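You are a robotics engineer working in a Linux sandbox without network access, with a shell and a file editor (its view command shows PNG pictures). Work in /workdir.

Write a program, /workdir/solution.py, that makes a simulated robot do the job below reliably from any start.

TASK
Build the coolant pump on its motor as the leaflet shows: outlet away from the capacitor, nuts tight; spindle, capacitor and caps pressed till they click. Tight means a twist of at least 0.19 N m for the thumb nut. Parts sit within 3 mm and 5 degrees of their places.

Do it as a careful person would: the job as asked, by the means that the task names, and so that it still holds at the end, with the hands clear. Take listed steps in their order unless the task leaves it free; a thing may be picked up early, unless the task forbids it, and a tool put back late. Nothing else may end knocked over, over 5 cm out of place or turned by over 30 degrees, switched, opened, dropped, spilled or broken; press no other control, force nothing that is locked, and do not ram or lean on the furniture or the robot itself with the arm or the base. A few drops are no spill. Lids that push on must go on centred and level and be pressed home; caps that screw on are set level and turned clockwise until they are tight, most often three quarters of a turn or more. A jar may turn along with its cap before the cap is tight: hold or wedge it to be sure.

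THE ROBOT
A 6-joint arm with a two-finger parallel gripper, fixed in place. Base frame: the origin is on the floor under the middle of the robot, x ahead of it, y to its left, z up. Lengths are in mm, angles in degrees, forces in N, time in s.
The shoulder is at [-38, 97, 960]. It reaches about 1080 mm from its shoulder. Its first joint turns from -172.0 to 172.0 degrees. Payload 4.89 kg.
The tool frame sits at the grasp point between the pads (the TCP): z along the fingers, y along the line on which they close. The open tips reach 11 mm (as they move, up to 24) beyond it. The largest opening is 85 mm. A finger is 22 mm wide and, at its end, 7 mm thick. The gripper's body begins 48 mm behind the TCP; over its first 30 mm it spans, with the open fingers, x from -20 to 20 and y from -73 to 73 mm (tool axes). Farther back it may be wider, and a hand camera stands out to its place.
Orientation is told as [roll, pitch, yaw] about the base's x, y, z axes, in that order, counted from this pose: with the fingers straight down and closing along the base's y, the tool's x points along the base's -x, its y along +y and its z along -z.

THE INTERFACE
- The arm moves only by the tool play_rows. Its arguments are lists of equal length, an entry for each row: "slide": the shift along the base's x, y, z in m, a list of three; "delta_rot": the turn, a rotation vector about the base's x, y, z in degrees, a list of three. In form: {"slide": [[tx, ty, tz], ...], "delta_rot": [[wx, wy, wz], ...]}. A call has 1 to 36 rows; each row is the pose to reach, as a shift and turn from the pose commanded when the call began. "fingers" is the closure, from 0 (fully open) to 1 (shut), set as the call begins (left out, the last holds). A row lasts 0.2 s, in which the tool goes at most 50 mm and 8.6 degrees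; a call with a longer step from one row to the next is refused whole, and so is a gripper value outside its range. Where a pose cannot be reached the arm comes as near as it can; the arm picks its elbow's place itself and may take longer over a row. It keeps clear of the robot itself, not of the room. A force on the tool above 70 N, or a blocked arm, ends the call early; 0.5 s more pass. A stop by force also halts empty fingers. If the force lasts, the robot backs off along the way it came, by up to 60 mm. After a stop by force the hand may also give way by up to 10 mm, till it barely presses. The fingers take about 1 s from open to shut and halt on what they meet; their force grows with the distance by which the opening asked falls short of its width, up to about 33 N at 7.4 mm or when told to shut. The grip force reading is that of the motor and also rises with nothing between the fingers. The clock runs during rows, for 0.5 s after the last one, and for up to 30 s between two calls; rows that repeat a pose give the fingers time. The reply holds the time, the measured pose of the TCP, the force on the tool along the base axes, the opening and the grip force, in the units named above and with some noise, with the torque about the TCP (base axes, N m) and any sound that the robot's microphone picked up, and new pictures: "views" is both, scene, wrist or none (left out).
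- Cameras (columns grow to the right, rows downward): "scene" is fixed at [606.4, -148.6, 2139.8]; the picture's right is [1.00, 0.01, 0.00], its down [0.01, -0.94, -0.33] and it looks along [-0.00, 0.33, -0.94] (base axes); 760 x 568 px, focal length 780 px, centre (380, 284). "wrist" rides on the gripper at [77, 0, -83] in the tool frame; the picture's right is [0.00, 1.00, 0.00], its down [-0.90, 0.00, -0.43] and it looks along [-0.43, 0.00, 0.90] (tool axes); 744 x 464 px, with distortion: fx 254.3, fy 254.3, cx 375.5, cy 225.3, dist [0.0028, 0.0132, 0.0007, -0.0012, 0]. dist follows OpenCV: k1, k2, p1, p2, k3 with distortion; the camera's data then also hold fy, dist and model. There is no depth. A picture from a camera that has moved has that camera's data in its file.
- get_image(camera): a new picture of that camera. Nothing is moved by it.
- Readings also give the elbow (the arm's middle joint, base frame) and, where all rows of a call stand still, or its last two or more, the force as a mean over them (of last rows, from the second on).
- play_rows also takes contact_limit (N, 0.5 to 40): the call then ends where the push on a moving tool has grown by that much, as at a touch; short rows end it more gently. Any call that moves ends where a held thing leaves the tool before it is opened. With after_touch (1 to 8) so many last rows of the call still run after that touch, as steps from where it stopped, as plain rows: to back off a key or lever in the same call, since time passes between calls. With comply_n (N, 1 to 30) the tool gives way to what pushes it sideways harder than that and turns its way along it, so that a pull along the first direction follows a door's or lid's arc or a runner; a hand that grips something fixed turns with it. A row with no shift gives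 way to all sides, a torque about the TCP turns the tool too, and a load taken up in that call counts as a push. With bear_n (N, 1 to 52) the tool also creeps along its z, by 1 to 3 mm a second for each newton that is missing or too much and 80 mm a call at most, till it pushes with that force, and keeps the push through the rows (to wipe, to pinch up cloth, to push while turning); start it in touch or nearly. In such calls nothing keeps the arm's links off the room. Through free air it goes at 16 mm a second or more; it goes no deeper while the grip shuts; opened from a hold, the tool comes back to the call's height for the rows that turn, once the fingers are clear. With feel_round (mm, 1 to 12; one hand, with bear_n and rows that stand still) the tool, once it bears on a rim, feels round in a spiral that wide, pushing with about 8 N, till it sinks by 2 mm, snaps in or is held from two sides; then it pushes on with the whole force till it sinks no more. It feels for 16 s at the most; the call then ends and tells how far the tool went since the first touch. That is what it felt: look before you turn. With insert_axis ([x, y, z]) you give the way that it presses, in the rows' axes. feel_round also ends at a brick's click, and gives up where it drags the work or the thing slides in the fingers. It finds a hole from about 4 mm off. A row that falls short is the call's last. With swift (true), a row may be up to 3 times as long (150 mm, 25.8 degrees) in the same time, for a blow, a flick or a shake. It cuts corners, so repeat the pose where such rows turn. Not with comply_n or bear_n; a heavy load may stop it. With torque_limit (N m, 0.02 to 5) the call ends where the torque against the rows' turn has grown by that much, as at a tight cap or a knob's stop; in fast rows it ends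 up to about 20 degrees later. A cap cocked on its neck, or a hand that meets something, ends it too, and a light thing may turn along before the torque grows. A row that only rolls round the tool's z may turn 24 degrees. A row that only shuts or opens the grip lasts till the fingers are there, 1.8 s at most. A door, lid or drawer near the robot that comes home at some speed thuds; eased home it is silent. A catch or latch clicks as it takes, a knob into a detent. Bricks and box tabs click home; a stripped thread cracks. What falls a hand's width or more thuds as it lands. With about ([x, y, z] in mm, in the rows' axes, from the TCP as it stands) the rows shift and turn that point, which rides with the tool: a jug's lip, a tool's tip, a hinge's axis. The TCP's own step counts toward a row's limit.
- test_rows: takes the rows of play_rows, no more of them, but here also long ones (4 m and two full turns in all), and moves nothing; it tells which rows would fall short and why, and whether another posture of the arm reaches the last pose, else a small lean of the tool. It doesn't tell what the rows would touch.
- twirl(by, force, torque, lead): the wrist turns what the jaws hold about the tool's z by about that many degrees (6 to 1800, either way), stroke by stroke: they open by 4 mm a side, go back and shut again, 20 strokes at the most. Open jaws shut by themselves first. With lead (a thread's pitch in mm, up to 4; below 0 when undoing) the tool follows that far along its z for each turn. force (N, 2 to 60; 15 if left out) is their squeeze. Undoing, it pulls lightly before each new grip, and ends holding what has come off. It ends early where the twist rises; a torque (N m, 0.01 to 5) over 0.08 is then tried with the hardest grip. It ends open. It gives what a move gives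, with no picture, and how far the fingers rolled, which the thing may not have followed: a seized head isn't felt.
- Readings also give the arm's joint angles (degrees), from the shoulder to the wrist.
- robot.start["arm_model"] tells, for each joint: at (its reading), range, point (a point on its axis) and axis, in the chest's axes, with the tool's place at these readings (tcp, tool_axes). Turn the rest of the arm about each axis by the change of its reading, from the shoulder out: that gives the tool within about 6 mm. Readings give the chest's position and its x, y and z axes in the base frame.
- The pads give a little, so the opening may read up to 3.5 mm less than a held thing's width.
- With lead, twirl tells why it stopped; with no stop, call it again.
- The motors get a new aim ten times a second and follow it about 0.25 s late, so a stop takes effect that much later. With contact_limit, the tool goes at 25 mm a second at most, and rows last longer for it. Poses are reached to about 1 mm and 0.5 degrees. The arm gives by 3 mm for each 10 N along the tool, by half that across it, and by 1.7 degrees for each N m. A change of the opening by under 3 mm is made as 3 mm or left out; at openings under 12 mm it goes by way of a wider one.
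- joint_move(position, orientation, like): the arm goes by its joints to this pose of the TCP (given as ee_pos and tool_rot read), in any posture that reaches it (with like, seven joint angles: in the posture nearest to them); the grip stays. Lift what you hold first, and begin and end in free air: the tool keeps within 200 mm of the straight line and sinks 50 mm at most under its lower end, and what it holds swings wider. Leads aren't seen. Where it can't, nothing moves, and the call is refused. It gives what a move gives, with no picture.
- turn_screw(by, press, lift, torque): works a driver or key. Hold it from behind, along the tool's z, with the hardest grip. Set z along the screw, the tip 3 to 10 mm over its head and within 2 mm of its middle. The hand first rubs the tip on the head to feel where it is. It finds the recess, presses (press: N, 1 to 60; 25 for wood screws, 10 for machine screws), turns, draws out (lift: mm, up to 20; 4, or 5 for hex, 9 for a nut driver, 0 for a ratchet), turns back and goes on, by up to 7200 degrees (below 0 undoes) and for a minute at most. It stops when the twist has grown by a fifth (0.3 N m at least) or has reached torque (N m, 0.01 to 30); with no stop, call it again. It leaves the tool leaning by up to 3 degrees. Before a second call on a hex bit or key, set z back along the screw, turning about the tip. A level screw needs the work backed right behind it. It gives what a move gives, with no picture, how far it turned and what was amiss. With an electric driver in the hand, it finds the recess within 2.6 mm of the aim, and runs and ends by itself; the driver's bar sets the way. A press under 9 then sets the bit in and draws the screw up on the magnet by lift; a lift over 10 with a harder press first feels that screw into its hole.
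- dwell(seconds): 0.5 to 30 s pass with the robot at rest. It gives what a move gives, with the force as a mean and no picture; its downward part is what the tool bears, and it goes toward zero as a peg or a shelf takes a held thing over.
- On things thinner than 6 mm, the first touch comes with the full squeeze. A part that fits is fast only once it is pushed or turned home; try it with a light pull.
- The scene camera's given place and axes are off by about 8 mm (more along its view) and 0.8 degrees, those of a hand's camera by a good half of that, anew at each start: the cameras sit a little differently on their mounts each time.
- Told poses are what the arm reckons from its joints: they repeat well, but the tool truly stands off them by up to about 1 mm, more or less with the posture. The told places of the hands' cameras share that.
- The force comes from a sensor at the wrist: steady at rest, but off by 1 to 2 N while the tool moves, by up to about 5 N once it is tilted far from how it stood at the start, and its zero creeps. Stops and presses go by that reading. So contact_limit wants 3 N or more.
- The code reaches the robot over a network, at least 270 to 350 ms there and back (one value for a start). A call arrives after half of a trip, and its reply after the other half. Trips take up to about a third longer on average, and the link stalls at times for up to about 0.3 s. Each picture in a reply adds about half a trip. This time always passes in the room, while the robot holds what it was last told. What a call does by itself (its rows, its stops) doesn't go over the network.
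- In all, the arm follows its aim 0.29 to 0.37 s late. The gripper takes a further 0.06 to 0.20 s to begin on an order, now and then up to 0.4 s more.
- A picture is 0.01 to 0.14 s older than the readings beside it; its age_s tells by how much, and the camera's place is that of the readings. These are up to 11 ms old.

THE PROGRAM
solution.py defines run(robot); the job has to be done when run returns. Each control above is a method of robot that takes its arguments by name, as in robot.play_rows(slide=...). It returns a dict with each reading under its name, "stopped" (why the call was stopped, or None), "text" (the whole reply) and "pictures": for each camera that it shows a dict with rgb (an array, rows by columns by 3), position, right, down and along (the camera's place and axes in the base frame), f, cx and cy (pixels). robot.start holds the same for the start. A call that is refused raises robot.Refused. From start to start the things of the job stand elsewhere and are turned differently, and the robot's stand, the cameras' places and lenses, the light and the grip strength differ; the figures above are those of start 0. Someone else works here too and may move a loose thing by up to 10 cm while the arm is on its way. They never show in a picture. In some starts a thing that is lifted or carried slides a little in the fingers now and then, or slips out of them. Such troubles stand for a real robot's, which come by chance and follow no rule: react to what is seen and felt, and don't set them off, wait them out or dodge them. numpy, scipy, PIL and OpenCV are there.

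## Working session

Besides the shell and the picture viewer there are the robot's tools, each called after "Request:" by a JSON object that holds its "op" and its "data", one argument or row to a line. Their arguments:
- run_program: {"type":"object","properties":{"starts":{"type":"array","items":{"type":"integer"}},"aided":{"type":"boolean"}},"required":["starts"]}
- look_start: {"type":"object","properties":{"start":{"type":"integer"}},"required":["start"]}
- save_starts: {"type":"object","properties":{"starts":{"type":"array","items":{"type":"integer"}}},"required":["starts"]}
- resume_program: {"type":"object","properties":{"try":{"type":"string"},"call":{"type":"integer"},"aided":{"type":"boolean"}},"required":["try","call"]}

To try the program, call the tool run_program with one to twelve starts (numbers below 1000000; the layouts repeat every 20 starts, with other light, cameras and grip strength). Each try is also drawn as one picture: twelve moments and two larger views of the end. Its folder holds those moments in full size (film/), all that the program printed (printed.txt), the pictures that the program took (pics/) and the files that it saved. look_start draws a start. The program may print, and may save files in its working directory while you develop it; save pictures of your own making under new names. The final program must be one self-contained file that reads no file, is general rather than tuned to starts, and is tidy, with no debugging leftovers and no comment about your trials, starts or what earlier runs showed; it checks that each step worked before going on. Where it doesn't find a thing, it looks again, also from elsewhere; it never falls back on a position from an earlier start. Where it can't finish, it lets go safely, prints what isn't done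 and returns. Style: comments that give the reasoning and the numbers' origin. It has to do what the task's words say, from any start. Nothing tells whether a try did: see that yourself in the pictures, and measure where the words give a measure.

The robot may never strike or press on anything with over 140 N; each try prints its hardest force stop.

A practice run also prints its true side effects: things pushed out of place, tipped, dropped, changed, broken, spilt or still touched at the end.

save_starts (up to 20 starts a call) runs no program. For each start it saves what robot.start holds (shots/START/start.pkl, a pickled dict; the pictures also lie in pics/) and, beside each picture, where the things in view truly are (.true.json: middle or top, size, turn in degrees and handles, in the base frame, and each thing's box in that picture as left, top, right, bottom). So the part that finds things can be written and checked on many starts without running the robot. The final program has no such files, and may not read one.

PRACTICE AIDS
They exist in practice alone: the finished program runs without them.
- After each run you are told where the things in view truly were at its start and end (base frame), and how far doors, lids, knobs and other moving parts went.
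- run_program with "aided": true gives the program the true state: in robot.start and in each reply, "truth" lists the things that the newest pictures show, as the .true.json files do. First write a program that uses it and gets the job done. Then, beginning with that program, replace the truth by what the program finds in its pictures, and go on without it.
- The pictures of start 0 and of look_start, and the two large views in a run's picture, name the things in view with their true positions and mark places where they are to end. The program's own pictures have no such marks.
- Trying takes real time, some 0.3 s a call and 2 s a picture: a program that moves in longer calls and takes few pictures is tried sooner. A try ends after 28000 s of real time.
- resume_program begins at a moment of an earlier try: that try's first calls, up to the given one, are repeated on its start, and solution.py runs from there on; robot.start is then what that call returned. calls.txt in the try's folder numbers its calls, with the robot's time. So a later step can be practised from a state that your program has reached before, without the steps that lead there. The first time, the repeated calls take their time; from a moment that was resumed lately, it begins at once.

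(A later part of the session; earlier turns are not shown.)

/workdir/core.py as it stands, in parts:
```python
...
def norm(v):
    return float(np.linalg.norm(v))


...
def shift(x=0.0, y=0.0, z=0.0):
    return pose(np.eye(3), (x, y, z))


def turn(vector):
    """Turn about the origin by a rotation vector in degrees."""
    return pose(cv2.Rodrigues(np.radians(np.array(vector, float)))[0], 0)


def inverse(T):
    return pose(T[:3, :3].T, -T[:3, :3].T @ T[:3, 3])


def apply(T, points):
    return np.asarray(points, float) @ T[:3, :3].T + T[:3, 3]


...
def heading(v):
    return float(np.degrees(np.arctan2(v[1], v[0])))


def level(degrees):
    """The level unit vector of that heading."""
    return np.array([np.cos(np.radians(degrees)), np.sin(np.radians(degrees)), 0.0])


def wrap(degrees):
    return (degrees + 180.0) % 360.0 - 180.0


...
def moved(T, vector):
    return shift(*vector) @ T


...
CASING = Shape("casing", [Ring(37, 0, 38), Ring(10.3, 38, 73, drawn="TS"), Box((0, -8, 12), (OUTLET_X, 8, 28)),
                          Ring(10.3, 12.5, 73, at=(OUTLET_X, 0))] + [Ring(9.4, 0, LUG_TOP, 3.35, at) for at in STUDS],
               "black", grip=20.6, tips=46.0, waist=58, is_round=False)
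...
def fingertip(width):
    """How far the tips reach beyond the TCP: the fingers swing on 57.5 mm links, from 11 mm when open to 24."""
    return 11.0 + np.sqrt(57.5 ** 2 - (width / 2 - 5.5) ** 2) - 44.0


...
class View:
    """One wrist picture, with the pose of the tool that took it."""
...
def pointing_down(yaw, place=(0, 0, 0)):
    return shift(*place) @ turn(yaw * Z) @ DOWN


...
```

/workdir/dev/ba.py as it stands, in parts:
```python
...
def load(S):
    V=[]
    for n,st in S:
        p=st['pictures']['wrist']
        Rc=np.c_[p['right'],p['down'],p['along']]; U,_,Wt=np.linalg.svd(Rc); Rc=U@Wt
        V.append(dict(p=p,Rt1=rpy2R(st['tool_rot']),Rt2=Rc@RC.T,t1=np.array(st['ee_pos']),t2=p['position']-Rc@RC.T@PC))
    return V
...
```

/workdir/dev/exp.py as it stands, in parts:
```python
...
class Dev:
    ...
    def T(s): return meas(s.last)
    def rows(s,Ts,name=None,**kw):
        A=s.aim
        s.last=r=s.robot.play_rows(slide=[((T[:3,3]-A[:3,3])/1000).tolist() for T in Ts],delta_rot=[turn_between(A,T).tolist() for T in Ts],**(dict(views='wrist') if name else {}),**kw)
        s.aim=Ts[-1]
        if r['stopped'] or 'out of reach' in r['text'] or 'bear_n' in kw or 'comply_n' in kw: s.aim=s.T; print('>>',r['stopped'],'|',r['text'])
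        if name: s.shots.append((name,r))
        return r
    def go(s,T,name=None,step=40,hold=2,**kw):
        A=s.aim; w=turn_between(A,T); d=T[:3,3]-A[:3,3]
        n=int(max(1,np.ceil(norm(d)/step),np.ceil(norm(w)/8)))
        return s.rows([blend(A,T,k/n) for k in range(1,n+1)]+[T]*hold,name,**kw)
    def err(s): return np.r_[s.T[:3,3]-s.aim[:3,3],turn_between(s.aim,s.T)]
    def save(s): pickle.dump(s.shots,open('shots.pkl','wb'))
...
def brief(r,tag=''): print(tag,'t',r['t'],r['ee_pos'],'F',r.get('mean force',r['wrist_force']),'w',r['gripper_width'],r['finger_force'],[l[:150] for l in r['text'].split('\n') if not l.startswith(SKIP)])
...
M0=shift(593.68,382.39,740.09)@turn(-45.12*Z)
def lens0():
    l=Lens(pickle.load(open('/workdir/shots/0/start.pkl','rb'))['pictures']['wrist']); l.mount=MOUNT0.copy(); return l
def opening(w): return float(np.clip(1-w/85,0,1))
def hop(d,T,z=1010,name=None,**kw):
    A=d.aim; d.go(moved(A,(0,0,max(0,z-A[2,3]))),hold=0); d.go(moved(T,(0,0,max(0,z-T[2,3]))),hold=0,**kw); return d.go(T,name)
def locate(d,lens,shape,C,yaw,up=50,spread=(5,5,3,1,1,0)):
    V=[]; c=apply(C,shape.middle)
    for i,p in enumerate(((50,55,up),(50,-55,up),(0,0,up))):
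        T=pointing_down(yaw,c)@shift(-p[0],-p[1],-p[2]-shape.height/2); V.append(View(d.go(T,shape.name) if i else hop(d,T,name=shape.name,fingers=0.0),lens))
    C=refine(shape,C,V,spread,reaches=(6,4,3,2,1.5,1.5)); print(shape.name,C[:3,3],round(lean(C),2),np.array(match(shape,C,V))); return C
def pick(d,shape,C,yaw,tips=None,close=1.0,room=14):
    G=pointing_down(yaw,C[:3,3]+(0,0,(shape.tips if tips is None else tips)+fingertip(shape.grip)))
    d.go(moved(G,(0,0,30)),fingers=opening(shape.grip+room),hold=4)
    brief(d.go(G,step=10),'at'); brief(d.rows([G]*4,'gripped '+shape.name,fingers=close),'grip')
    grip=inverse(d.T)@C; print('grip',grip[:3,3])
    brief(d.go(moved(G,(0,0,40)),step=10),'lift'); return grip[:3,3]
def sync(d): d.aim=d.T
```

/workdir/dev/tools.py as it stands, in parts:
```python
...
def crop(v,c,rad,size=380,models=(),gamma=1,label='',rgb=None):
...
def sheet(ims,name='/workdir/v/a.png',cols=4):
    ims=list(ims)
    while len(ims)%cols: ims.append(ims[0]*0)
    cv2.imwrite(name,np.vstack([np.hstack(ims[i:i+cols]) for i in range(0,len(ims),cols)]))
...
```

Request:
{"op": "resume_program", "data": {
  "try": "011_start0",
  "call": 124,
  "aided": true
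}}

```text
start 0: the program ran to its end; ended at 345 s after 27 calls; force stops 0; side effects: none; picture: runs/013_start0/film.png
truly, at the start (base frame, mm): pump motor middle [582.0, 394.0, 816.0], turned -45.0 degrees; magnet can middle [450.0, 734.0, 760.0], turned -134.0 degrees; thrust washer middle [371.0, 475.0, 761.0], turned -38.0 degrees; magnet impeller middle [521.0, 524.0, 758.0], turned -145.0 degrees; thrust washer middle [323.0, 512.0, 761.0], turned -38.0 degrees; casing seal middle [371.0, 646.0, 762.0], turned -38.0 degrees; pump casing middle [927.0, 164.0, 787.0], turned 47.0 degrees; ceramic spindle middle [407.0, 522.0, 782.0], turned -38.0 degrees; thumb nut middle [804.0, 344.0, 752.0], turned -142.0 degrees; thumb nut middle [453.0, 264.0, 747.0], turned -2.0 degrees; thumb nut middle [694.0, 33.0, 747.0], turned -13.0 degrees; thumb nut middle [734.0, 430.0, 747.0], turned 30.0 degrees; port cap middle [818.0, 49.0, 754.0], turned -108.0 degrees; port cap middle [605.0, 236.0, 748.0], turned -39.0 degrees; motor capacitor middle [193.0, 552.0, 752.0], turned -81.0 degrees; parts board middle [369.0, 571.0, 761.0], turned -38.0 degrees
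truly, at the end (base frame, mm): pump motor middle [582.0, 394.0, 816.0], turned -45.0 degrees; magnet can middle [594.0, 382.0, 834.0], turned -157.0 degrees; magnet impeller middle [594.0, 382.0, 848.0], turned -145.0 degrees; thrust washer middle [593.0, 381.0, 868.0], turned -45.0 degrees; casing seal middle [370.0, 645.0, 762.0], turned -38.0 degrees; pump casing middle [927.0, 164.0, 787.0], turned 47.0 degrees; thumb nut middle [804.0, 344.0, 752.0], turned -142.0 degrees; thumb nut middle [453.0, 264.0, 747.0], turned -2.0 degrees; thumb nut middle [694.0, 33.0, 747.0], turned -13.0 degrees; thumb nut middle [734.0, 430.0, 747.0], turned 30.0 degrees; port cap middle [818.0, 49.0, 754.0], turned -108.0 degrees; port cap middle [605.0, 236.0, 748.0], turned -39.0 degrees; parts board middle [369.0, 571.0, 761.0], turned -38.0 degrees; stock carton middle [516.0, 969.0, 770.0], turned -42.0 degrees
 t 273.4 [370.1, 646.4, 800.4] F [-0.2, 0.7, -1.0] w 51.4 0.1 ['stopped in row 3: the held thing left the tool; the commanded pose is now the measured one']
at t 277.3 [370.2, 645.5, 772.9] F [0.18, 0.56, 0.07] w 70.7 0.0 []
(-6, 1.0) t 279.6 [370.2, 645.5, 773.3] F [-0.33, 0.67, -0.43] w 58.1 32.4 []
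2 t 281.8 [370.4, 645.4, 774.7] F [-0.53, 0.35, -0.87] w 57.0 32.7 []
4 t 284.5 [370.3, 645.5, 777.5] F [-0.19, 0.26, -0.36] w 52.8 33.5 []
30 t 285.8 [369.9, 645.1, 802.5] F [0.4, 0.3, -0.6] w 12.9 1.2 ['stopped in row 4: the held thing left the tool; the commanded pose is now the measured one']
wait t 292.9 [370.0, 645.2, 802.2] F [0.36, 0.6, -0.83] w 0.0 26.3 []
at t 302.0 [370.1, 645.4, 774.8] F [0.11, 0.84, -0.93] w 70.3 0.1 []
(-4, 1.0) t 304.4 [370.1, 645.4, 775.1] F [0.14, 0.83, -0.78] w 58.1 33.0 []
2 t 306.6 [370.1, 645.5, 777.2] F [0.15, 0.46, -0.79] w 54.2 31.4 []
4 t 308.7 [370.2, 645.3, 778.7] F [0.18, -0.17, -0.73] w 41.6 33.1 []
30 t 310.0 [370.2, 645.0, 800.8] F [-0.8, 0.2, -1.0] w 0.0 10.8 ['stopped in row 3: the held thing left the tool; the commanded pose is now the measured one']
wait t 317.1 [370.2, 645.0, 800.8] F [-0.73, 0.42, -0.89] w 0.0 26.4 []
at t 326.1 [369.5, 645.7, 775.1] F [-0.83, 0.28, -0.81] w 70.0 0.1 []
(-4, 0.3647058823529412) t 328.0 [369.5, 645.7, 775.3] F [-1.04, 0.29, -0.53] w 58.1 12.6 []
2 t 329.6 [369.9, 645.8, 777.2] F [-0.74, 0.34, -1.0] w 57.7 11.7 []
4 t 331.1 [370.1, 645.9, 779.3] F [-0.29, 0.55, -1.04] w 57.7 10.8 []
30 t 332.4 [369.8, 645.8, 804.8] F [-0.1, 0.4, -1.0] w 53.2 0.1 ['stopped in row 4: the held thing left the tool; the commanded pose is now the measured one']
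wait t 339.5 [369.9, 645.8, 804.7] F [-0.19, 0.64, -1.12] w 53.2 0.1 []
```

```bash
cd /workdir; cat > solution.py <<'E'
import sys; sys.path.insert(0,'/workdir')
from dev.exp import *
def run(robot):
    d=Dev(robot); lens=lens0(); M=M0; brief(d.last)
    C=shift(370.2,645.5,759.5)
    for tips,close in ((-5,opening(56)),(-5,opening(53))):
        G=pointing_down(-38,C[:3,3]+(0,0,tips+fingertip(58)))
        d.go(moved(G,(0,0,20)),fingers=opening(70),hold=4)
        brief(d.go(G,step=10),'at')
        brief(d.rows([G]*4,'seal',fingers=close),(tips,close))
        for z in (2,4,7,12):
            r=d.go(moved(G,(0,0,z)),'seal',step=3); brief(r,z); print([t['centre'] for t in r['truth'] if 'seal' in t['name']] if isinstance(r['truth'],list) else r['truth'].keys())
        d.go(G,step=10); d.rows([G]*3,fingers=opening(70))
    d.save()
E
```

```text
(no output)
```

Request:
{"op": "resume_program", "data": {
  "try": "011_start0",
  "call": 124,
  "aided": true
}}

```text
start 0: the program ran to its end; ended at 307 s after 18 calls; force stops 0; side effects: none; picture: runs/014_start0/film.png
truly, at the start (base frame, mm): pump motor middle [582.0, 394.0, 816.0], turned -45.0 degrees; magnet can middle [450.0, 734.0, 760.0], turned -134.0 degrees; thrust washer middle [371.0, 475.0, 761.0], turned -38.0 degrees; magnet impeller middle [521.0, 524.0, 758.0], turned -145.0 degrees; thrust washer middle [323.0, 512.0, 761.0], turned -38.0 degrees; casing seal middle [371.0, 646.0, 762.0], turned -38.0 degrees; pump casing middle [927.0, 164.0, 787.0], turned 47.0 degrees; ceramic spindle middle [407.0, 522.0, 782.0], turned -38.0 degrees; thumb nut middle [804.0, 344.0, 752.0], turned -142.0 degrees; thumb nut middle [453.0, 264.0, 747.0], turned -2.0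 degrees; thumb nut middle [694.0, 33.0, 747.0], turned -13.0 degrees; thumb nut middle [734.0, 430.0, 747.0], turned 30.0 degrees; port cap middle [818.0, 49.0, 754.0], turned -108.0 degrees; port cap middle [605.0, 236.0, 748.0], turned -39.0 degrees; motor capacitor middle [193.0, 552.0, 752.0], turned -81.0 degrees; parts board middle [369.0, 571.0, 761.0], turned -38.0 degrees
truly, at the end (base frame, mm): pump motor middle [582.0, 394.0, 816.0], turned -45.0 degrees; magnet can middle [594.0, 382.0, 834.0], turned -157.0 degrees; magnet impeller middle [594.0, 382.0, 848.0], turned -145.0 degrees; thrust washer middle [593.0, 381.0, 868.0], turned -45.0 degrees; casing seal middle [368.0, 643.0, 762.0], turned -38.0 degrees; pump casing middle [927.0, 164.0, 787.0], turned 47.0 degrees; thumb nut middle [804.0, 344.0, 752.0], turned -142.0 degrees; thumb nut middle [453.0, 264.0, 747.0], turned -2.0 degrees; thumb nut middle [694.0, 33.0, 747.0], turned -13.0 degrees; thumb nut middle [734.0, 430.0, 747.0], turned 30.0 degrees; port cap middle [818.0, 49.0, 754.0], turned -108.0 degrees; port cap middle [605.0, 236.0, 748.0], turned -39.0 degrees; parts board middle [369.0, 571.0, 761.0], turned -38.0 degrees; stock carton middle [516.0, 969.0, 770.0], turned -42.0 degrees
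 t 273.4 [370.1, 646.4, 800.4] F [-0.2, 0.7, -1.0] w 51.4 0.1 ['stopped in row 3: the held thing left the tool; the commanded pose is now the measured one']
at t 277.3 [370.1, 645.4, 774.0] F [0.23, 0.53, 0.08] w 70.7 0.0 []
(-5, 0.3411764705882353) t 279.6 [370.2, 645.4, 774.2] F [0.24, 0.51, 0.09] w 58.1 4.2 []
2 t 281.3 [370.3, 645.3, 776.2] F [-0.1, 0.11, -0.13] w 57.7 2.6 []
[[370.0, 645.0, 762.0]]
4 t 282.8 [370.3, 645.4, 778.1] F [-0.34, 0.22, -0.37] w 57.7 3.1 ['stopped in row 3: the held thing left the tool; the commanded pose is now the measured one']
[[370.0, 645.0, 762.0]]
7 t 284.7 [370.8, 645.9, 784.7] F [-0.08, 0.14, 1.0] w 47.2 2.2 ['stopped in row 3: the held thing left the tool; the commanded pose is now the measured one']
[[370.0, 645.0, 762.0]]
12 t 286.4 [369.6, 644.7, 784.6] F [-0.06, 0.29, -0.57] w 56.3 0.0 []
[[370.0, 645.0, 762.0]]
at t 293.8 [369.8, 645.0, 772.0] F [0.0, 0.39, -0.92] w 70.3 0.0 []
(-5, 0.3764705882352941) t 295.9 [369.8, 645.0, 772.3] F [-0.17, 0.13, -0.7] w 58.1 15.7 []
2 t 297.6 [369.8, 645.0, 774.5] F [-0.6, -0.14, -1.39] w 56.7 12.0 []
[[370.0, 645.0, 762.0]]
4 t 299.1 [370.0, 645.0, 776.4] F [-0.5, -0.05, -1.33] w 56.0 9.1 ['stopped in row 3: the held thing left the tool; the commanded pose is now the measured one']
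[[370.0, 645.0, 762.0]]
7 t 301.2 [369.6, 645.6, 781.3] F [0.34, 0.61, -0.79] w 53.2 0.0 ['stopped in row 4: the held thing left the tool; the commanded pose is now the measured one']
[[368.0, 643.0, 762.0]]
12 t 303.1 [370.7, 645.6, 785.9] F [0.08, 0.72, -1.23] w 53.2 0.1 []
[[368.0, 643.0, 762.0]]
```

```bash
cd /workdir; cat > t0.py <<'E'
from dev.tools import *
from dev.exp import *
S=pickle.load(open(sys.argv[1]+'/shots.pkl','rb')); lens=lens0()
sel=[(n,View(r,lens)) for n,r in S if n in sys.argv[2].split(',')]
def c(v):
    m=apply(M0,(0,0,120))
    return m if norm((v.tool[:3,3]-m)[:2])<20 else apply(v.tool,(0,0,20))
sheet([crop(v,c(v),int(sys.argv[3]) if len(sys.argv)>3 else 60,label=n,size=300,gamma=.7) for n,v in sel][:20],cols=5)
E
python3 t0.py runs/014_start0 seal 45
```

```text
(no output)
```

View /workdir/v/a.png

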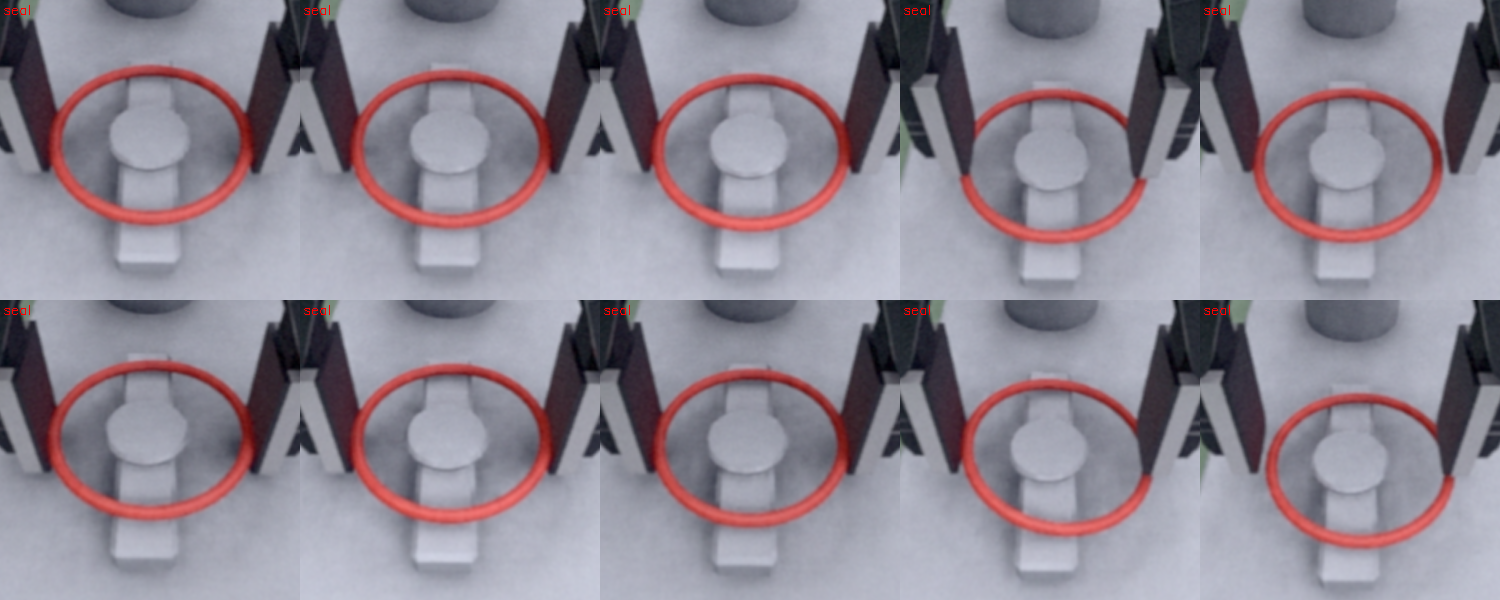

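```bash
cd /workdir; cat > solution.py <<'E'
import sys; sys.path.insert(0,'/workdir')
from dev.exp import *
def truth(r,n): return [(t['centre'],t['size'],t['tilt']) for t in r['truth'] if n in t['name']]
def run(robot):
    d=Dev(robot); lens=lens0(); M=M0; brief(d.last)
    C=shift(370.2,645.5,759.5)
    G=pointing_down(-38,C[:3,3]+(0,0,-1.5+fingertip(5)))@shift(0,-26.3,0)
    d.go(moved(G,(0,0,20)),fingers=opening(13),hold=6)
    brief(d.go(G,'seal',step=10),'at')
    brief(d.rows([G]*4,'seal',fingers=1.0),'grip')
    g=inverse(d.T)@C
    for z in (2,7,30):
        r=d.go(moved(G,(0,0,z)),'seal',step=5); brief(r,z); print(truth(r,'seal'))
    P=pointing_down(45,M[:3,3]+(0,0,128.5))@shift(*-g[:3,3])
    r=hop(d,moved(P,(0,0,16)),name='seal'); brief(r); print(truth(r,'seal'))
    r=d.go(P,'seal',step=1.5,hold=0,contact_limit=3); brief(r); print(truth(r,'seal'))
    d.save()
E
```

```text
(no output)
```

Request:
{"op": "resume_program", "data": {
  "try": "011_start0",
  "call": 124,
  "aided": true
}}

```text
start 0: the program ran to its end; ended at 297 s after 10 calls; force stops 0; side effects: mp seal is still touched; picture: runs/015_start0/film.png
truly, at the start (base frame, mm): pump motor middle [582.0, 394.0, 816.0], turned -45.0 degrees; magnet can middle [450.0, 734.0, 760.0], turned -134.0 degrees; thrust washer middle [371.0, 475.0, 761.0], turned -38.0 degrees; magnet impeller middle [521.0, 524.0, 758.0], turned -145.0 degrees; thrust washer middle [323.0, 512.0, 761.0], turned -38.0 degrees; casing seal middle [371.0, 646.0, 762.0], turned -38.0 degrees; pump casing middle [927.0, 164.0, 787.0], turned 47.0 degrees; ceramic spindle middle [407.0, 522.0, 782.0], turned -38.0 degrees; thumb nut middle [804.0, 344.0, 752.0], turned -142.0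 degrees; thumb nut middle [453.0, 264.0, 747.0], turned -2.0 degrees; thumb nut middle [694.0, 33.0, 747.0], turned -13.0 degrees; thumb nut middle [734.0, 430.0, 747.0], turned 30.0 degrees; port cap middle [818.0, 49.0, 754.0], turned -108.0 degrees; port cap middle [605.0, 236.0, 748.0], turned -39.0 degrees; motor capacitor middle [193.0, 552.0, 752.0], turned -81.0 degrees; parts board middle [369.0, 571.0, 761.0], turned -38.0 degrees
truly, at the end (base frame, mm): pump motor middle [582.0, 394.0, 816.0], turned -45.0 degrees; magnet can middle [594.0, 382.0, 834.0], turned -157.0 degrees; magnet impeller middle [594.0, 382.0, 848.0], turned -145.0 degrees; thrust washer middle [593.0, 381.0, 868.0], turned -45.0 degrees; casing seal middle [594.0, 382.0, 871.0], turned 45.0 degrees; pump casing middle [927.0, 164.0, 787.0], turned 47.0 degrees; ceramic spindle middle [594.0, 382.0, 846.0], turned -43.0 degrees; thumb nut middle [804.0, 344.0, 752.0], turned -142.0 degrees; thumb nut middle [453.0, 264.0, 747.0], turned -2.0 degrees; thumb nut middle [694.0, 33.0, 747.0], turned -13.0 degrees; thumb nut middle [734.0, 430.0, 747.0], turned 30.0 degrees; port cap middle [818.0, 49.0, 754.0], turned -108.0 degrees; port cap middle [605.0, 236.0, 748.0], turned -39.0 degrees; motor capacitor middle [193.0, 552.0, 752.0], turned -81.0 degrees; parts board middle [805.0, 188.0, 748.0], turned -53.0 degrees; leaflet middle [905.0, 504.0, 873.0], turned -33.0 degrees
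 t 273.4 [370.1, 646.4, 800.4] F [-0.2, 0.7, -1.0] w 51.4 0.1 ['stopped in row 3: the held thing left the tool; the commanded pose is now the measured one']
at t 277.7 [353.9, 624.9, 782.3] F [-0.34, 0.6, -0.56] w 12.9 0.0 []
grip t 280.0 [353.9, 624.9, 782.4] F [-0.45, 0.47, -0.41] w 5.6 31.2 []
2 t 281.7 [354.1, 624.8, 784.5] F [-1.02, 0.31, -0.61] w 5.6 31.0 []
[([370.0, 645.0, 764.0], [58.0, 58.0, 4.0], 1)]
7 t 283.4 [354.0, 624.9, 789.7] F [0.11, 0.49, -1.09] w 5.6 31.1 []
[([370.0, 645.0, 769.0], [58.0, 58.0, 4.0], 1)]
30 t 285.9 [354.1, 625.0, 812.4] F [-0.12, 0.26, -1.08] w 5.6 31.3 []
[([370.0, 645.0, 792.0], [58.0, 58.0, 4.0], 1)]
 t 293.3 [612.2, 363.7, 907.2] F [0.14, 0.18, -0.53] w 5.6 31.6 []
[([594.0, 382.0, 887.0], [58.0, 58.0, 4.0], 1)]
 t 296.6 [612.1, 363.8, 891.6] F [-0.5, 0.6, -0.3] w 5.6 31.0 []
[([594.0, 382.0, 871.0], [58.0, 58.0, 4.0], 1)]
```

```bash
cd /workdir; python3 t0.py runs/015_start0 seal 65
```

```text
(no output)
```

View /workdir/v/a.png

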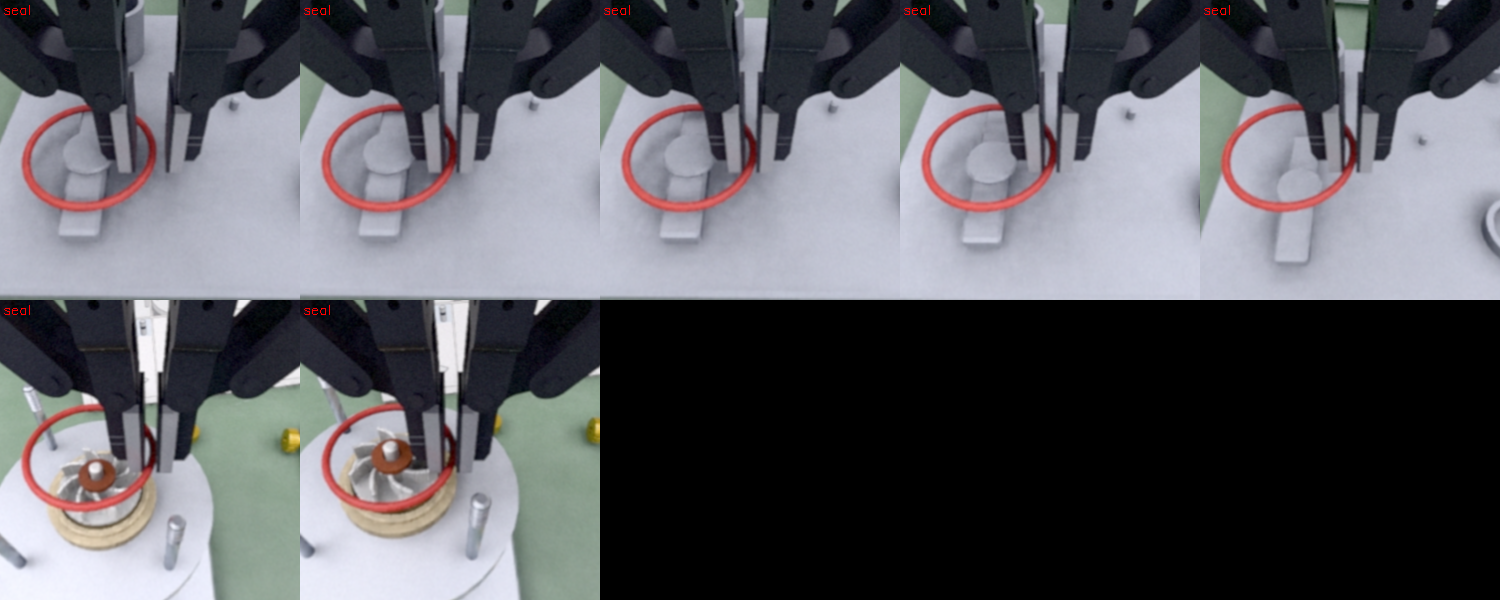

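```bash
cd /workdir
cat >> dev/exp.py <<'E'
def truth(r,n): return [(t['centre'],t['yaw'],t['tilt']) for t in r['truth'] if n in t['name']]
E
cat > solution.py <<'E'
import sys; sys.path.insert(0,'/workdir')
from dev.exp import *
def run(robot):
    d=Dev(robot); lens=lens0(); M=M0; brief(d.last); A=d.aim
    r=d.go(moved(A,(0,0,-12)),'seal',step=1,hold=0,contact_limit=3); brief(r); print(truth(r,'seal'),'tips',d.T[2,3]-24-740)
    A=d.aim; d.go(moved(A,(0,0,0.7)))
    r=d.rows([d.aim]*4,'seal',fingers=opening(11)); brief(r); print(truth(r,'seal'))
    r=d.go(moved(A,(0,0,40)),'seal'); print(truth(r,'seal'))
    r=d.go(pointing_down(45,M[:3,3]+(0,0,185)),'seal',fingers=0.); print(truth(r,'seal'))
    C=locate(d,lens,CASING,shift(927,164,750)@turn(47*Z)@shift(-17.5,0,0),10,spread=(5,5,3,1,1,4)); print(heading(C[:3,0]))
    yaw=heading(C[:3,0])   # camera opposite the outlet
    g=pick(d,CASING,C,yaw)
    P=pointing_down(heading(M[:3,0]),M[:3,3]+(0,0,104))@shift(*-g)
    r=hop(d,moved(P,(0,0,58)),z=1040,name='over'); print(d.err(),truth(r,'pump casing'))
    r=d.go(moved(P,(0,0,-3)),'low',step=2,hold=0,contact_limit=5); brief(r); print('rest',d.T[:3,3]-P[:3,3],truth(r,'pump casing'))
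    d.save()
E
```

```text
(no output)
```

Request:
{"op": "resume_program", "data": {
  "try": "015_start0",
  "call": 134,
  "aided": true
}}

```text
start 0: the program ran to its end; ended at 342 s after 18 calls; force stops 0; side effects: mp casing is still touched; picture: runs/016_start0/film.png
truly, at the start (base frame, mm): pump motor middle [582.0, 394.0, 816.0], turned -45.0 degrees; magnet can middle [450.0, 734.0, 760.0], turned -134.0 degrees; thrust washer middle [371.0, 475.0, 761.0], turned -38.0 degrees; magnet impeller middle [521.0, 524.0, 758.0], turned -145.0 degrees; thrust washer middle [323.0, 512.0, 761.0], turned -38.0 degrees; casing seal middle [371.0, 646.0, 762.0], turned -38.0 degrees; pump casing middle [927.0, 164.0, 787.0], turned 47.0 degrees; ceramic spindle middle [407.0, 522.0, 782.0], turned -38.0 degrees; thumb nut middle [804.0, 344.0, 752.0], turned -142.0 degrees; thumb nut middle [453.0, 264.0, 747.0], turned -2.0 degrees; thumb nut middle [694.0, 33.0, 747.0], turned -13.0 degrees; thumb nut middle [734.0, 430.0, 747.0], turned 30.0 degrees; port cap middle [818.0, 49.0, 754.0], turned -108.0 degrees; port cap middle [605.0, 236.0, 748.0], turned -39.0 degrees; motor capacitor middle [193.0, 552.0, 752.0], turned -81.0 degrees; parts board middle [369.0, 571.0, 761.0], turned -38.0 degrees
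truly, at the end (base frame, mm): pump motor middle [582.0, 394.0, 816.0], turned -45.0 degrees; pump casing middle [607.0, 370.0, 881.0], turned -44.0 degrees; thumb nut middle [804.0, 344.0, 752.0], turned -142.0 degrees; thumb nut middle [453.0, 264.0, 747.0], turned -2.0 degrees; thumb nut middle [694.0, 33.0, 747.0], turned -13.0 degrees; thumb nut middle [734.0, 430.0, 747.0], turned 30.0 degrees; port cap middle [818.0, 49.0, 754.0], turned -108.0 degrees; port cap middle [605.0, 236.0, 748.0], turned -39.0 degrees; motor capacitor middle [193.0, 552.0, 752.0], turned -81.0 degrees; parts board middle [805.0, 188.0, 748.0], turned -53.0 degrees; parts board middle [369.0, 571.0, 761.0], turned -38.0 degrees; leaflet middle [905.0, 504.0, 873.0], turned -33.0 degrees
 t 296.6 [612.2, 363.8, 891.6] F [-0.5, 0.6, -0.3] w 5.6 31.5 []
 t 298.5 [612.5, 363.5, 890.1] F [-0.2, 0.5, -0.6] w 5.6 31.4 ["stopped in row 5: the force on the tool changed by as much as was asked; the commanded pose now lies on the row's line, as far along as the tool got"]
[([594.0, 382.0, 870.0], 45.0, 1)] tips 126.10000000000002
 t 302.2 [612.5, 363.8, 891.2] F [-0.36, 0.79, -1.21] w 10.8 0.0 []
[([594.0, 382.0, 852.0], 46.0, 0)]
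[([594.0, 382.0, 852.0], 46.0, 0)]
[([594.0, 382.0, 852.0], 46.0, 0)]
casing [914.71 151.85 749.72] 0.18 [   0.64 1137.19]
46.86485651933848
at t 323.0 [914.6, 151.0, 820.5] F [-0.46, 0.78, -0.13] w 34.3 0.1 []
grip t 325.3 [914.5, 151.0, 820.6] F [-0.65, 0.71, -0.02] w 20.3 32.7 []
grip [-0.76  0.18 70.88]
lift t 327.6 [914.4, 151.0, 859.8] F [-0.55, 0.1, -2.8] w 20.3 32.7 []
[ 0.58 -0.2   0.03 -0.21 -0.35  0.32] [([607.0, 369.0, 940.0], -44.0, 0)]
 t 342.1 [594.0, 382.8, 914.8] F [-0.8, 1.2, -1.0] w 20.3 32.6 ["stopped in row 31: the force on the tool changed by as much as was asked; the commanded pose now lies on the row's line, as far along as the tool got"]
rest [ 0.98 -0.   -0.17] [([607.0, 370.0, 881.0], -45.0, 0)]
```

```bash
cd /workdir; sed -i 's/<20 else/<40 else/' t0.py; python3 t0.py runs/016_start0 "seal,over,low,gripped casing" 80
```

```text
(no output)
```

View /workdir/v/a.png

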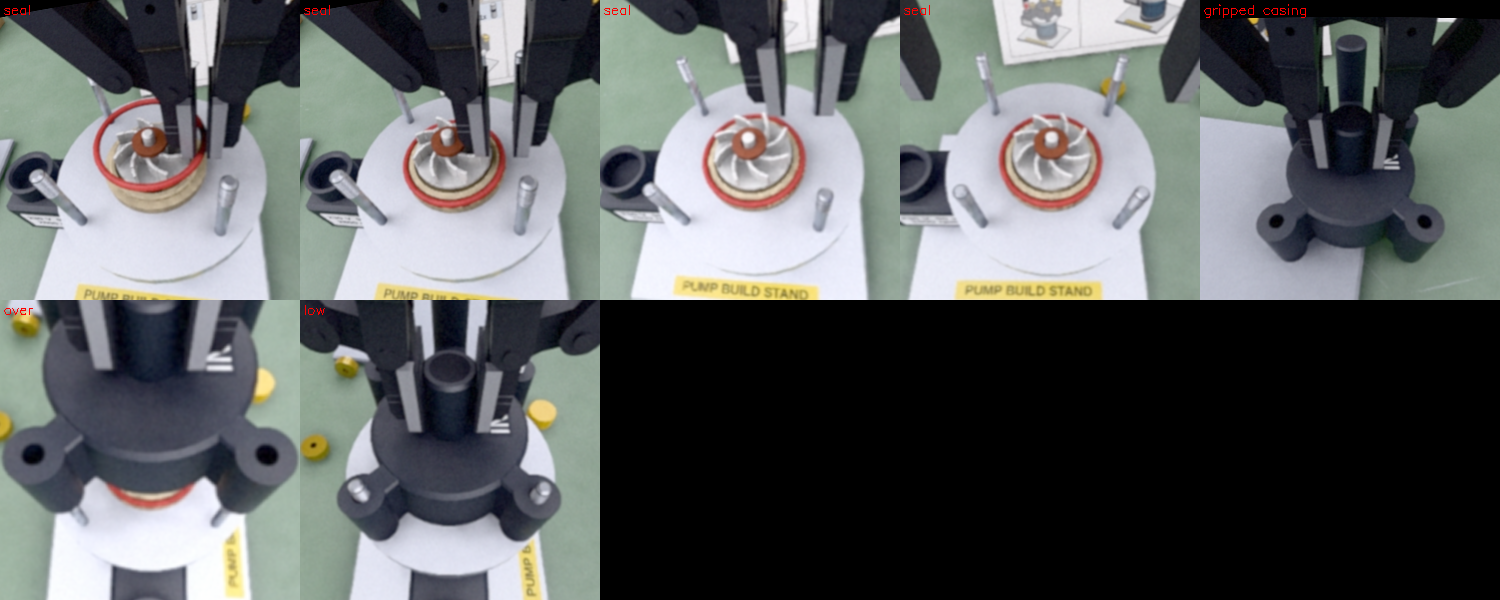

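```bash
cd /workdir
cat > solution.py <<'E'
import sys; sys.path.insert(0,'/workdir')
from dev.exp import *
def run(robot):
    d=Dev(robot); lens=lens0(); M=M0; brief(d.last); A=d.aim
    r=d.rows([d.aim]*4,fingers=opening(36)); d.go(moved(A,(0,0,60)))
    for i,(p,mode) in enumerate((((453,264),0),((734,430),1))):
        C=locate(d,lens,NUT,shift(*p,740),30); g=pick(d,NUT,C,30)
        s=apply(M,np.r_[STUDS[i],144]); yaw=heading(s-M[:3,3])+180
        yaw=wrap(yaw) if abs(wrap(yaw)-25)<150 else wrap(yaw+180)
        P=pointing_down(yaw,s)@shift(*-g)
        r=hop(d,moved(P,(0,0,16)),name='over'); print(yaw,d.err())
        r=d.go(moved(P,(0,0,-1)),'low',step=1.5,hold=0,contact_limit=4); brief(r); print('rest',d.T[:3,3]-P[:3,3],truth(r,'nut'))
        for k in range(4):
            r=d.last=robot.twirl(by=1440,torque=0.25,lead=1.0,force=20); sync(d); print(r['text'],'\nrest',d.T[:3,3]-P[:3,3]); 
            r=d.rows([d.aim]*2,'twirled'); print(truth(r,'nut'))
            if d.T[2,3]-P[2,3]<0.7: break
        d.go(moved(d.aim,(0,0,60)),'up')
    d.save()
E
```

```text
(no output)
```

Request:
{"op": "resume_program", "data": {
  "try": "016_start0",
  "call": 152,
  "aided": true
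}}

```text
start 0: the program ran to its end; ended at 616 s after 46 calls; force stops 0; side effects: none; picture: runs/017_start0/film.png
truly, at the start (base frame, mm): pump motor middle [582.0, 394.0, 816.0], turned -45.0 degrees; magnet can middle [450.0, 734.0, 760.0], turned -134.0 degrees; thrust washer middle [371.0, 475.0, 761.0], turned -38.0 degrees; magnet impeller middle [521.0, 524.0, 758.0], turned -145.0 degrees; thrust washer middle [323.0, 512.0, 761.0], turned -38.0 degrees; casing seal middle [371.0, 646.0, 762.0], turned -38.0 degrees; pump casing middle [927.0, 164.0, 787.0], turned 47.0 degrees; ceramic spindle middle [407.0, 522.0, 782.0], turned -38.0 degrees; thumb nut middle [804.0, 344.0, 752.0], turned -142.0 degrees; thumb nut middle [453.0, 264.0, 747.0], turned -2.0 degrees; thumb nut middle [694.0, 33.0, 747.0], turned -13.0 degrees; thumb nut middle [734.0, 430.0, 747.0], turned 30.0 degrees; port cap middle [818.0, 49.0, 754.0], turned -108.0 degrees; port cap middle [605.0, 236.0, 748.0], turned -39.0 degrees; motor capacitor middle [193.0, 552.0, 752.0], turned -81.0 degrees; parts board middle [369.0, 571.0, 761.0], turned -38.0 degrees
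truly, at the end (base frame, mm): pump motor middle [581.0, 394.0, 816.0], turned -45.0 degrees; pump casing middle [606.0, 369.0, 881.0], turned -45.0 degrees; thumb nut middle [804.0, 344.0, 752.0], turned -142.0 degrees; thumb nut middle [538.0, 250.0, 747.0], turned -7.0 degrees; thumb nut middle [694.0, 33.0, 747.0], turned -13.0 degrees; thumb nut middle [543.0, 382.0, 891.0], turned -145.0 degrees; port cap middle [818.0, 49.0, 754.0], turned -108.0 degrees; port cap middle [605.0, 236.0, 748.0], turned -39.0 degrees; motor capacitor middle [193.0, 552.0, 752.0], turned -81.0 degrees; parts board middle [369.0, 571.0, 761.0], turned -38.0 degrees; parts board middle [805.0, 188.0, 748.0], turned -53.0 degrees; leaflet middle [907.0, 512.0, 873.0], turned -35.0 degrees
, 0), ([544.0, 382.0, 899.0], 0.0, 0)]
t: 485.6
ee_pos: [543.2, 381.6, 919.2]
tool_rot: [-0.9, -0.1, -130.3]
wrist_force: [-0.2, 0.8, -0.1]
mean force: [-0.12, 0.61, -0.28]
moment: [-0.1, -0.04, 0.0]
gripper_width: 38.1
finger_force: 0.0
joint angles: [25.4, 22.1, 0.0, 97.1, 118.7, 89.2, 155.7]
elbow: [202.1, 75.1, 1354.0]
chest position: [-0.0, 0.1, 960.0]
chest axes: [[1.0, 0.0, 0.0], [0.0, 1.0, 0.0], [0.0, 0.0, 1.0]]
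fingers rolled: 1030.0
strokes: 7 
rest [-1.27 -1.17  5.63]
[([804.0, 344.0, 752.0], -142.0, 90), ([538.0, 250.0, 747.0], -7.0, 0), ([694.0, 33.0, 747.0], -13.0, 0), ([543.0, 382.0, 895.0], 50.0, 0)]
t: 550.2
ee_pos: [543.6, 382.2, 917.4]
tool_rot: [-0.1, 0.2, -130.4]
wrist_force: [-0.6, 0.5, -0.6]
mean force: [-0.53, 0.33, -0.77]
moment: [-0.06, -0.08, 0.02]
gripper_width: 38.1
finger_force: 0.1
joint angles: [25.7, 22.2, 0.0, 97.5, 119.9, 89.9, 156.1]
elbow: [201.0, 75.8, 1354.0]
chest position: [-0.0, 0.1, 960.0]
chest axes: [[1.0, 0.0, 0.0], [0.0, 1.0, 0.0], [0.0, 0.0, 1.0]]
fingers rolled: 900.0
strokes: 6 
rest [-0.87 -0.57  3.83]
[([804.0, 344.0, 752.0], -142.0, 90), ([538.0, 250.0, 747.0], -7.0, 0), ([694.0, 33.0, 747.0], -13.0, 0), ([543.0, 382.0, 892.0], -129.0, 0)]
t: 597.6
ee_pos: [543.5, 381.9, 917.7]
tool_rot: [0.7, -0.2, 15.9]
wrist_force: [-0.6, -0.4, -0.7]
mean force: [-0.49, -0.14, -0.76]
moment: [0.06, -0.08, -0.01]
gripper_width: 37.4
finger_force: 0.1
joint angles: [25.5, 22.0, 0.0, 97.8, 120.1, 89.4, 9.6]
elbow: [201.0, 74.9, 1354.0]
chest position: [-0.0, 0.1, 960.0]
chest axes: [[1.0, 0.0, 0.0], [0.0, 1.0, 0.0], [0.0, 0.0, 1.0]]
fingers rolled: 381.0
strokes: 5
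stopped: the twist at the wrist rose to the torque asked for 
rest [-0.97 -0.87  4.13]
[([804.0, 344.0, 752.0], -142.0, 90), ([538.0, 250.0, 747.0], -7.0, 0), ([694.0, 33.0, 747.0], -13.0, 0), ([543.0, 382.0, 891.0], -145.0, 0)]
t: 612.2
ee_pos: [543.4, 381.9, 917.8]
tool_rot: [0.5, -0.2, 15.3]
wrist_force: [-0.7, 0.3, -0.6]
mean force: [-0.78, 0.37, -0.77]
moment: [-0.03, -0.08, 0.02]
gripper_width: 36.4
finger_force: 0.2
joint angles: [25.5, 22.0, 0.0, 97.7, 120.0, 89.5, 10.2]
elbow: [201.0, 74.9, 1354.0]
chest position: [-0.0, 0.1, 960.0]
chest axes: [[1.0, 0.0, 0.0], [0.0, 1.0, 0.0], [0.0, 0.0, 1.0]]
fingers rolled: 0.0
strokes: 2
stopped: the twist at the wrist rose to the torque asked for 
rest [-1.07 -0.87  4.23]
[([804.0, 344.0, 752.0], -142.0, 90), ([538.0, 250.0, 747.0], -7.0, 0), ([694.0, 33.0, 747.0], -13.0, 0), ([543.0, 382.0, 891.0], -145.0, 0)]
```

```bash
cd /workdir; grep -v -E "^(chest|elbow)" runs/017_start0/printed.txt; sed -i 's/<40 else/<30 else/' t0.py; python3 t0.py runs/017_start0 "over,low,twirled,up" 50
```

```text
 t 342.1 [593.9, 382.9, 914.7] F [-0.8, 1.2, -1.0] w 20.3 33.2 ["stopped in row 31: the force on the tool changed by as much as was asked; the commanded pose now lies on the row's line, as far along as the tool got"]
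thumb nut [453.3  264.15 739.6 ] 0.21 [ 0.49 39.83]
at t 360.8 [453.1, 263.5, 770.1] F [-0.29, 0.15, -0.53] w 38.8 0.1 []
grip t 363.3 [453.1, 263.5, 770.1] F [-0.39, 0.05, -0.45] w 0.0 26.6 []
grip [-0.5   0.52 30.5 ]
lift t 365.6 [452.7, 263.4, 809.7] F [-0.86, 0.7, -0.54] w 0.0 26.4 []
-0.12000000000000455 [-0.39 -0.17  0.21  0.    0.1  -0.18]
 t 375.3 [642.7, 381.4, 917.0] F [-0.6, 0.6, 0.2] w 0.0 26.9 ["stopped in row 12: the force on the tool changed by as much as was asked; the commanded pose now lies on the row's line, as far along as the tool got"]
rest [-0.49 -0.37  2.41] [([804.0, 344.0, 752.0], -142.0, 90), ([538.0, 250.0, 747.0], -7.0, 0), ([694.0, 33.0, 747.0], -13.0, 0), ([734.0, 430.0, 747.0], 30.0, 0)]
t: 377.9
ee_pos: [642.7, 381.4, 917.0]
tool_rot: [0.0, 0.1, -0.3]
wrist_force: [-0.9, 0.5, -0.2]
mean force: [-0.77, 0.54, -0.11]
moment: [-0.06, -0.14, 0.02]
gripper_width: 0.0
finger_force: 26.9
joint angles: [22.1, 32.2, 0.0, 82.1, 114.1, 90.0, 22.4]
fingers rolled: 0.0
strokes: 0
stopped: the jaws are shut, and hold nothing 
rest [-0.49 -0.37  2.41]
[([804.0, 344.0, 752.0], -142.0, 90), ([538.0, 250.0, 747.0], -7.0, 0), ([694.0, 33.0, 747.0], -13.0, 0), ([734.0, 430.0, 747.0], 30.0, 0)]
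t: 381.9
ee_pos: [642.7, 381.4, 917.0]
tool_rot: [0.0, 0.1, -0.3]
wrist_force: [-0.6, 0.7, -0.1]
mean force: [-0.73, 0.56, -0.04]
moment: [-0.09, -0.09, 0.03]
gripper_width: 0.0
finger_force: 26.7
joint angles: [22.1, 32.2, 0.0, 82.1, 114.1, 90.0, 22.4]
fingers rolled: 0.0
strokes: 0
stopped: the jaws are shut, and hold nothing 
rest [-0.49 -0.37  2.41]
[([804.0, 344.0, 752.0], -142.0, 90), ([538.0, 250.0, 747.0], -7.0, 0), ([694.0, 33.0, 747.0], -13.0, 0), ([734.0, 430.0, 747.0], 30.0, 0)]
t: 385.8
ee_pos: [642.7, 381.4, 917.0]
tool_rot: [0.0, 0.1, -0.3]
wrist_force: [-1.0, 0.5, 0.2]
mean force: [-0.68, 0.48, -0.1]
moment: [-0.06, -0.14, 0.02]
gripper_width: 0.0
finger_force: 26.7
joint angles: [22.1, 32.2, 0.0, 82.1, 114.1, 90.0, 22.4]
fingers rolled: 0.0
strokes: 0
stopped: the jaws are shut, and hold nothing 
rest [-0.49 -0.37  2.41]
[([804.0, 344.0, 752.0], -142.0, 90), ([538.0, 250.0, 747.0], -7.0, 0), ([694.0, 33.0, 747.0], -13.0, 0), ([734.0, 430.0, 747.0], 30.0, 0)]
t: 389.7
ee_pos: [642.7, 381.4, 917.0]
tool_rot: [0.0, 0.1, -0.3]
wrist_force: [-0.7, 0.1, 0.1]
mean force: [-0.66, 0.45, -0.09]
moment: [-0.02, -0.1, 0.02]
gripper_width: 0.0
finger_force: 26.7
joint angles: [22.1, 32.2, 0.0, 82.1, 114.1, 90.0, 22.4]
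fingers rolled: 0.0
strokes: 0
stopped: the jaws are shut, and hold nothing 
rest [-0.49 -0.37  2.41]
[([804.0, 344.0, 752.0], -142.0, 90), ([538.0, 250.0, 747.0], -7.0, 0), ([694.0, 33.0, 747.0], -13.0, 0), ([734.0, 430.0, 747.0], 30.0, 0)]
thumb nut [734.01 429.92 739.73] 0.26 [  0.71 144.04]
at t 406.8 [735.1, 430.6, 769.3] F [3.25, 2.55, 0.92] w 39.5 0.0 []
grip t 409.2 [734.9, 430.7, 769.2] F [3.93, 2.66, 0.52] w 24.8 33.0 []
grip [ 0.8  -0.28 29.48]
lift t 411.5 [734.4, 429.9, 809.1] F [-0.56, 0.4, -1.18] w 24.8 33.0 []
-0.12000000000000455 [ 0.33  0.13 -0.27 -0.2  -0.1   0.12]
 t 420.1 [544.6, 382.5, 921.6] F [-0.5, -0.4, -0.1] w 24.8 33.2 ["stopped in row 8: the force on the tool changed by as much as was asked; the commanded pose now lies on the row's line, as far along as the tool got"]
rest [ 0.13 -0.27  8.03] [([804.0, 344.0, 752.0], -142.0, 90), ([538.0, 250.0, 747.0], -7.0, 0), ([694.0, 33.0, 747.0], -13.0, 0), ([544.0, 382.0, 899.0], 0.0, 0)]
t: 485.6
ee_pos: [543.2, 381.6, 919.2]
tool_rot: [-0.9, -0.1, -130.3]
wrist_force: [-0.2, 0.8, -0.1]
mean force: [-0.12, 0.61, -0.28]
moment: [-0.1, -0.04, 0.0]
gripper_width: 38.1
finger_force: 0.0
joint angles: [25.4, 22.1, 0.0, 97.1, 118.7, 89.2, 155.7]
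fingers rolled: 1030.0
strokes: 7 
rest [-1.27 -1.17  5.63]
[([804.0, 344.0, 752.0], -142.0, 90), ([538.0, 250.0, 747.0], -7.0, 0), ([694.0, 33.0, 747.0], -13.0, 0), ([543.0, 382.0, 895.0], 50.0, 0)]
t: 550.2
ee_pos: [543.6, 382.2, 917.4]
tool_rot: [-0.1, 0.2, -130.4]
wrist_force: [-0.6, 0.5, -0.6]
mean force: [-0.53, 0.33, -0.77]
moment: [-0.06, -0.08, 0.02]
gripper_width: 38.1
finger_force: 0.1
joint angles: [25.7, 22.2, 0.0, 97.5, 119.9, 89.9, 156.1]
fingers rolled: 900.0
strokes: 6 
rest [-0.87 -0.57  3.83]
[([804.0, 344.0, 752.0], -142.0, 90), ([538.0, 250.0, 747.0], -7.0, 0), ([694.0, 33.0, 747.0], -13.0, 0), ([543.0, 382.0, 892.0], -129.0, 0)]
t: 597.6
ee_pos: [543.5, 381.9, 917.7]
tool_rot: [0.7, -0.2, 15.9]
wrist_force: [-0.6, -0.4, -0.7]
mean force: [-0.49, -0.14, -0.76]
moment: [0.06, -0.08, -0.01]
gripper_width: 37.4
finger_force: 0.1
joint angles: [25.5, 22.0, 0.0, 97.8, 120.1, 89.4, 9.6]
fingers rolled: 381.0
strokes: 5
stopped: the twist at the wrist rose to the torque asked for 
rest [-0.97 -0.87  4.13]
[([804.0, 344.0, 752.0], -142.0, 90), ([538.0, 250.0, 747.0], -7.0, 0), ([694.0, 33.0, 747.0], -13.0, 0), ([543.0, 382.0, 891.0], -145.0, 0)]
t: 612.2
ee_pos: [543.4, 381.9, 917.8]
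tool_rot: [0.5, -0.2, 15.3]
wrist_force: [-0.7, 0.3, -0.6]
mean force: [-0.78, 0.37, -0.77]
moment: [-0.03, -0.08, 0.02]
gripper_width: 36.4
finger_force: 0.2
joint angles: [25.5, 22.0, 0.0, 97.7, 120.0, 89.5, 10.2]
fingers rolled: 0.0
strokes: 2
stopped: the twist at the wrist rose to the torque asked for 
rest [-1.07 -0.87  4.23]
[([804.0, 344.0, 752.0], -142.0, 90), ([538.0, 250.0, 747.0], -7.0, 0), ([694.0, 33.0, 747.0], -13.0, 0), ([543.0, 382.0, 891.0], -145.0, 0)]
```

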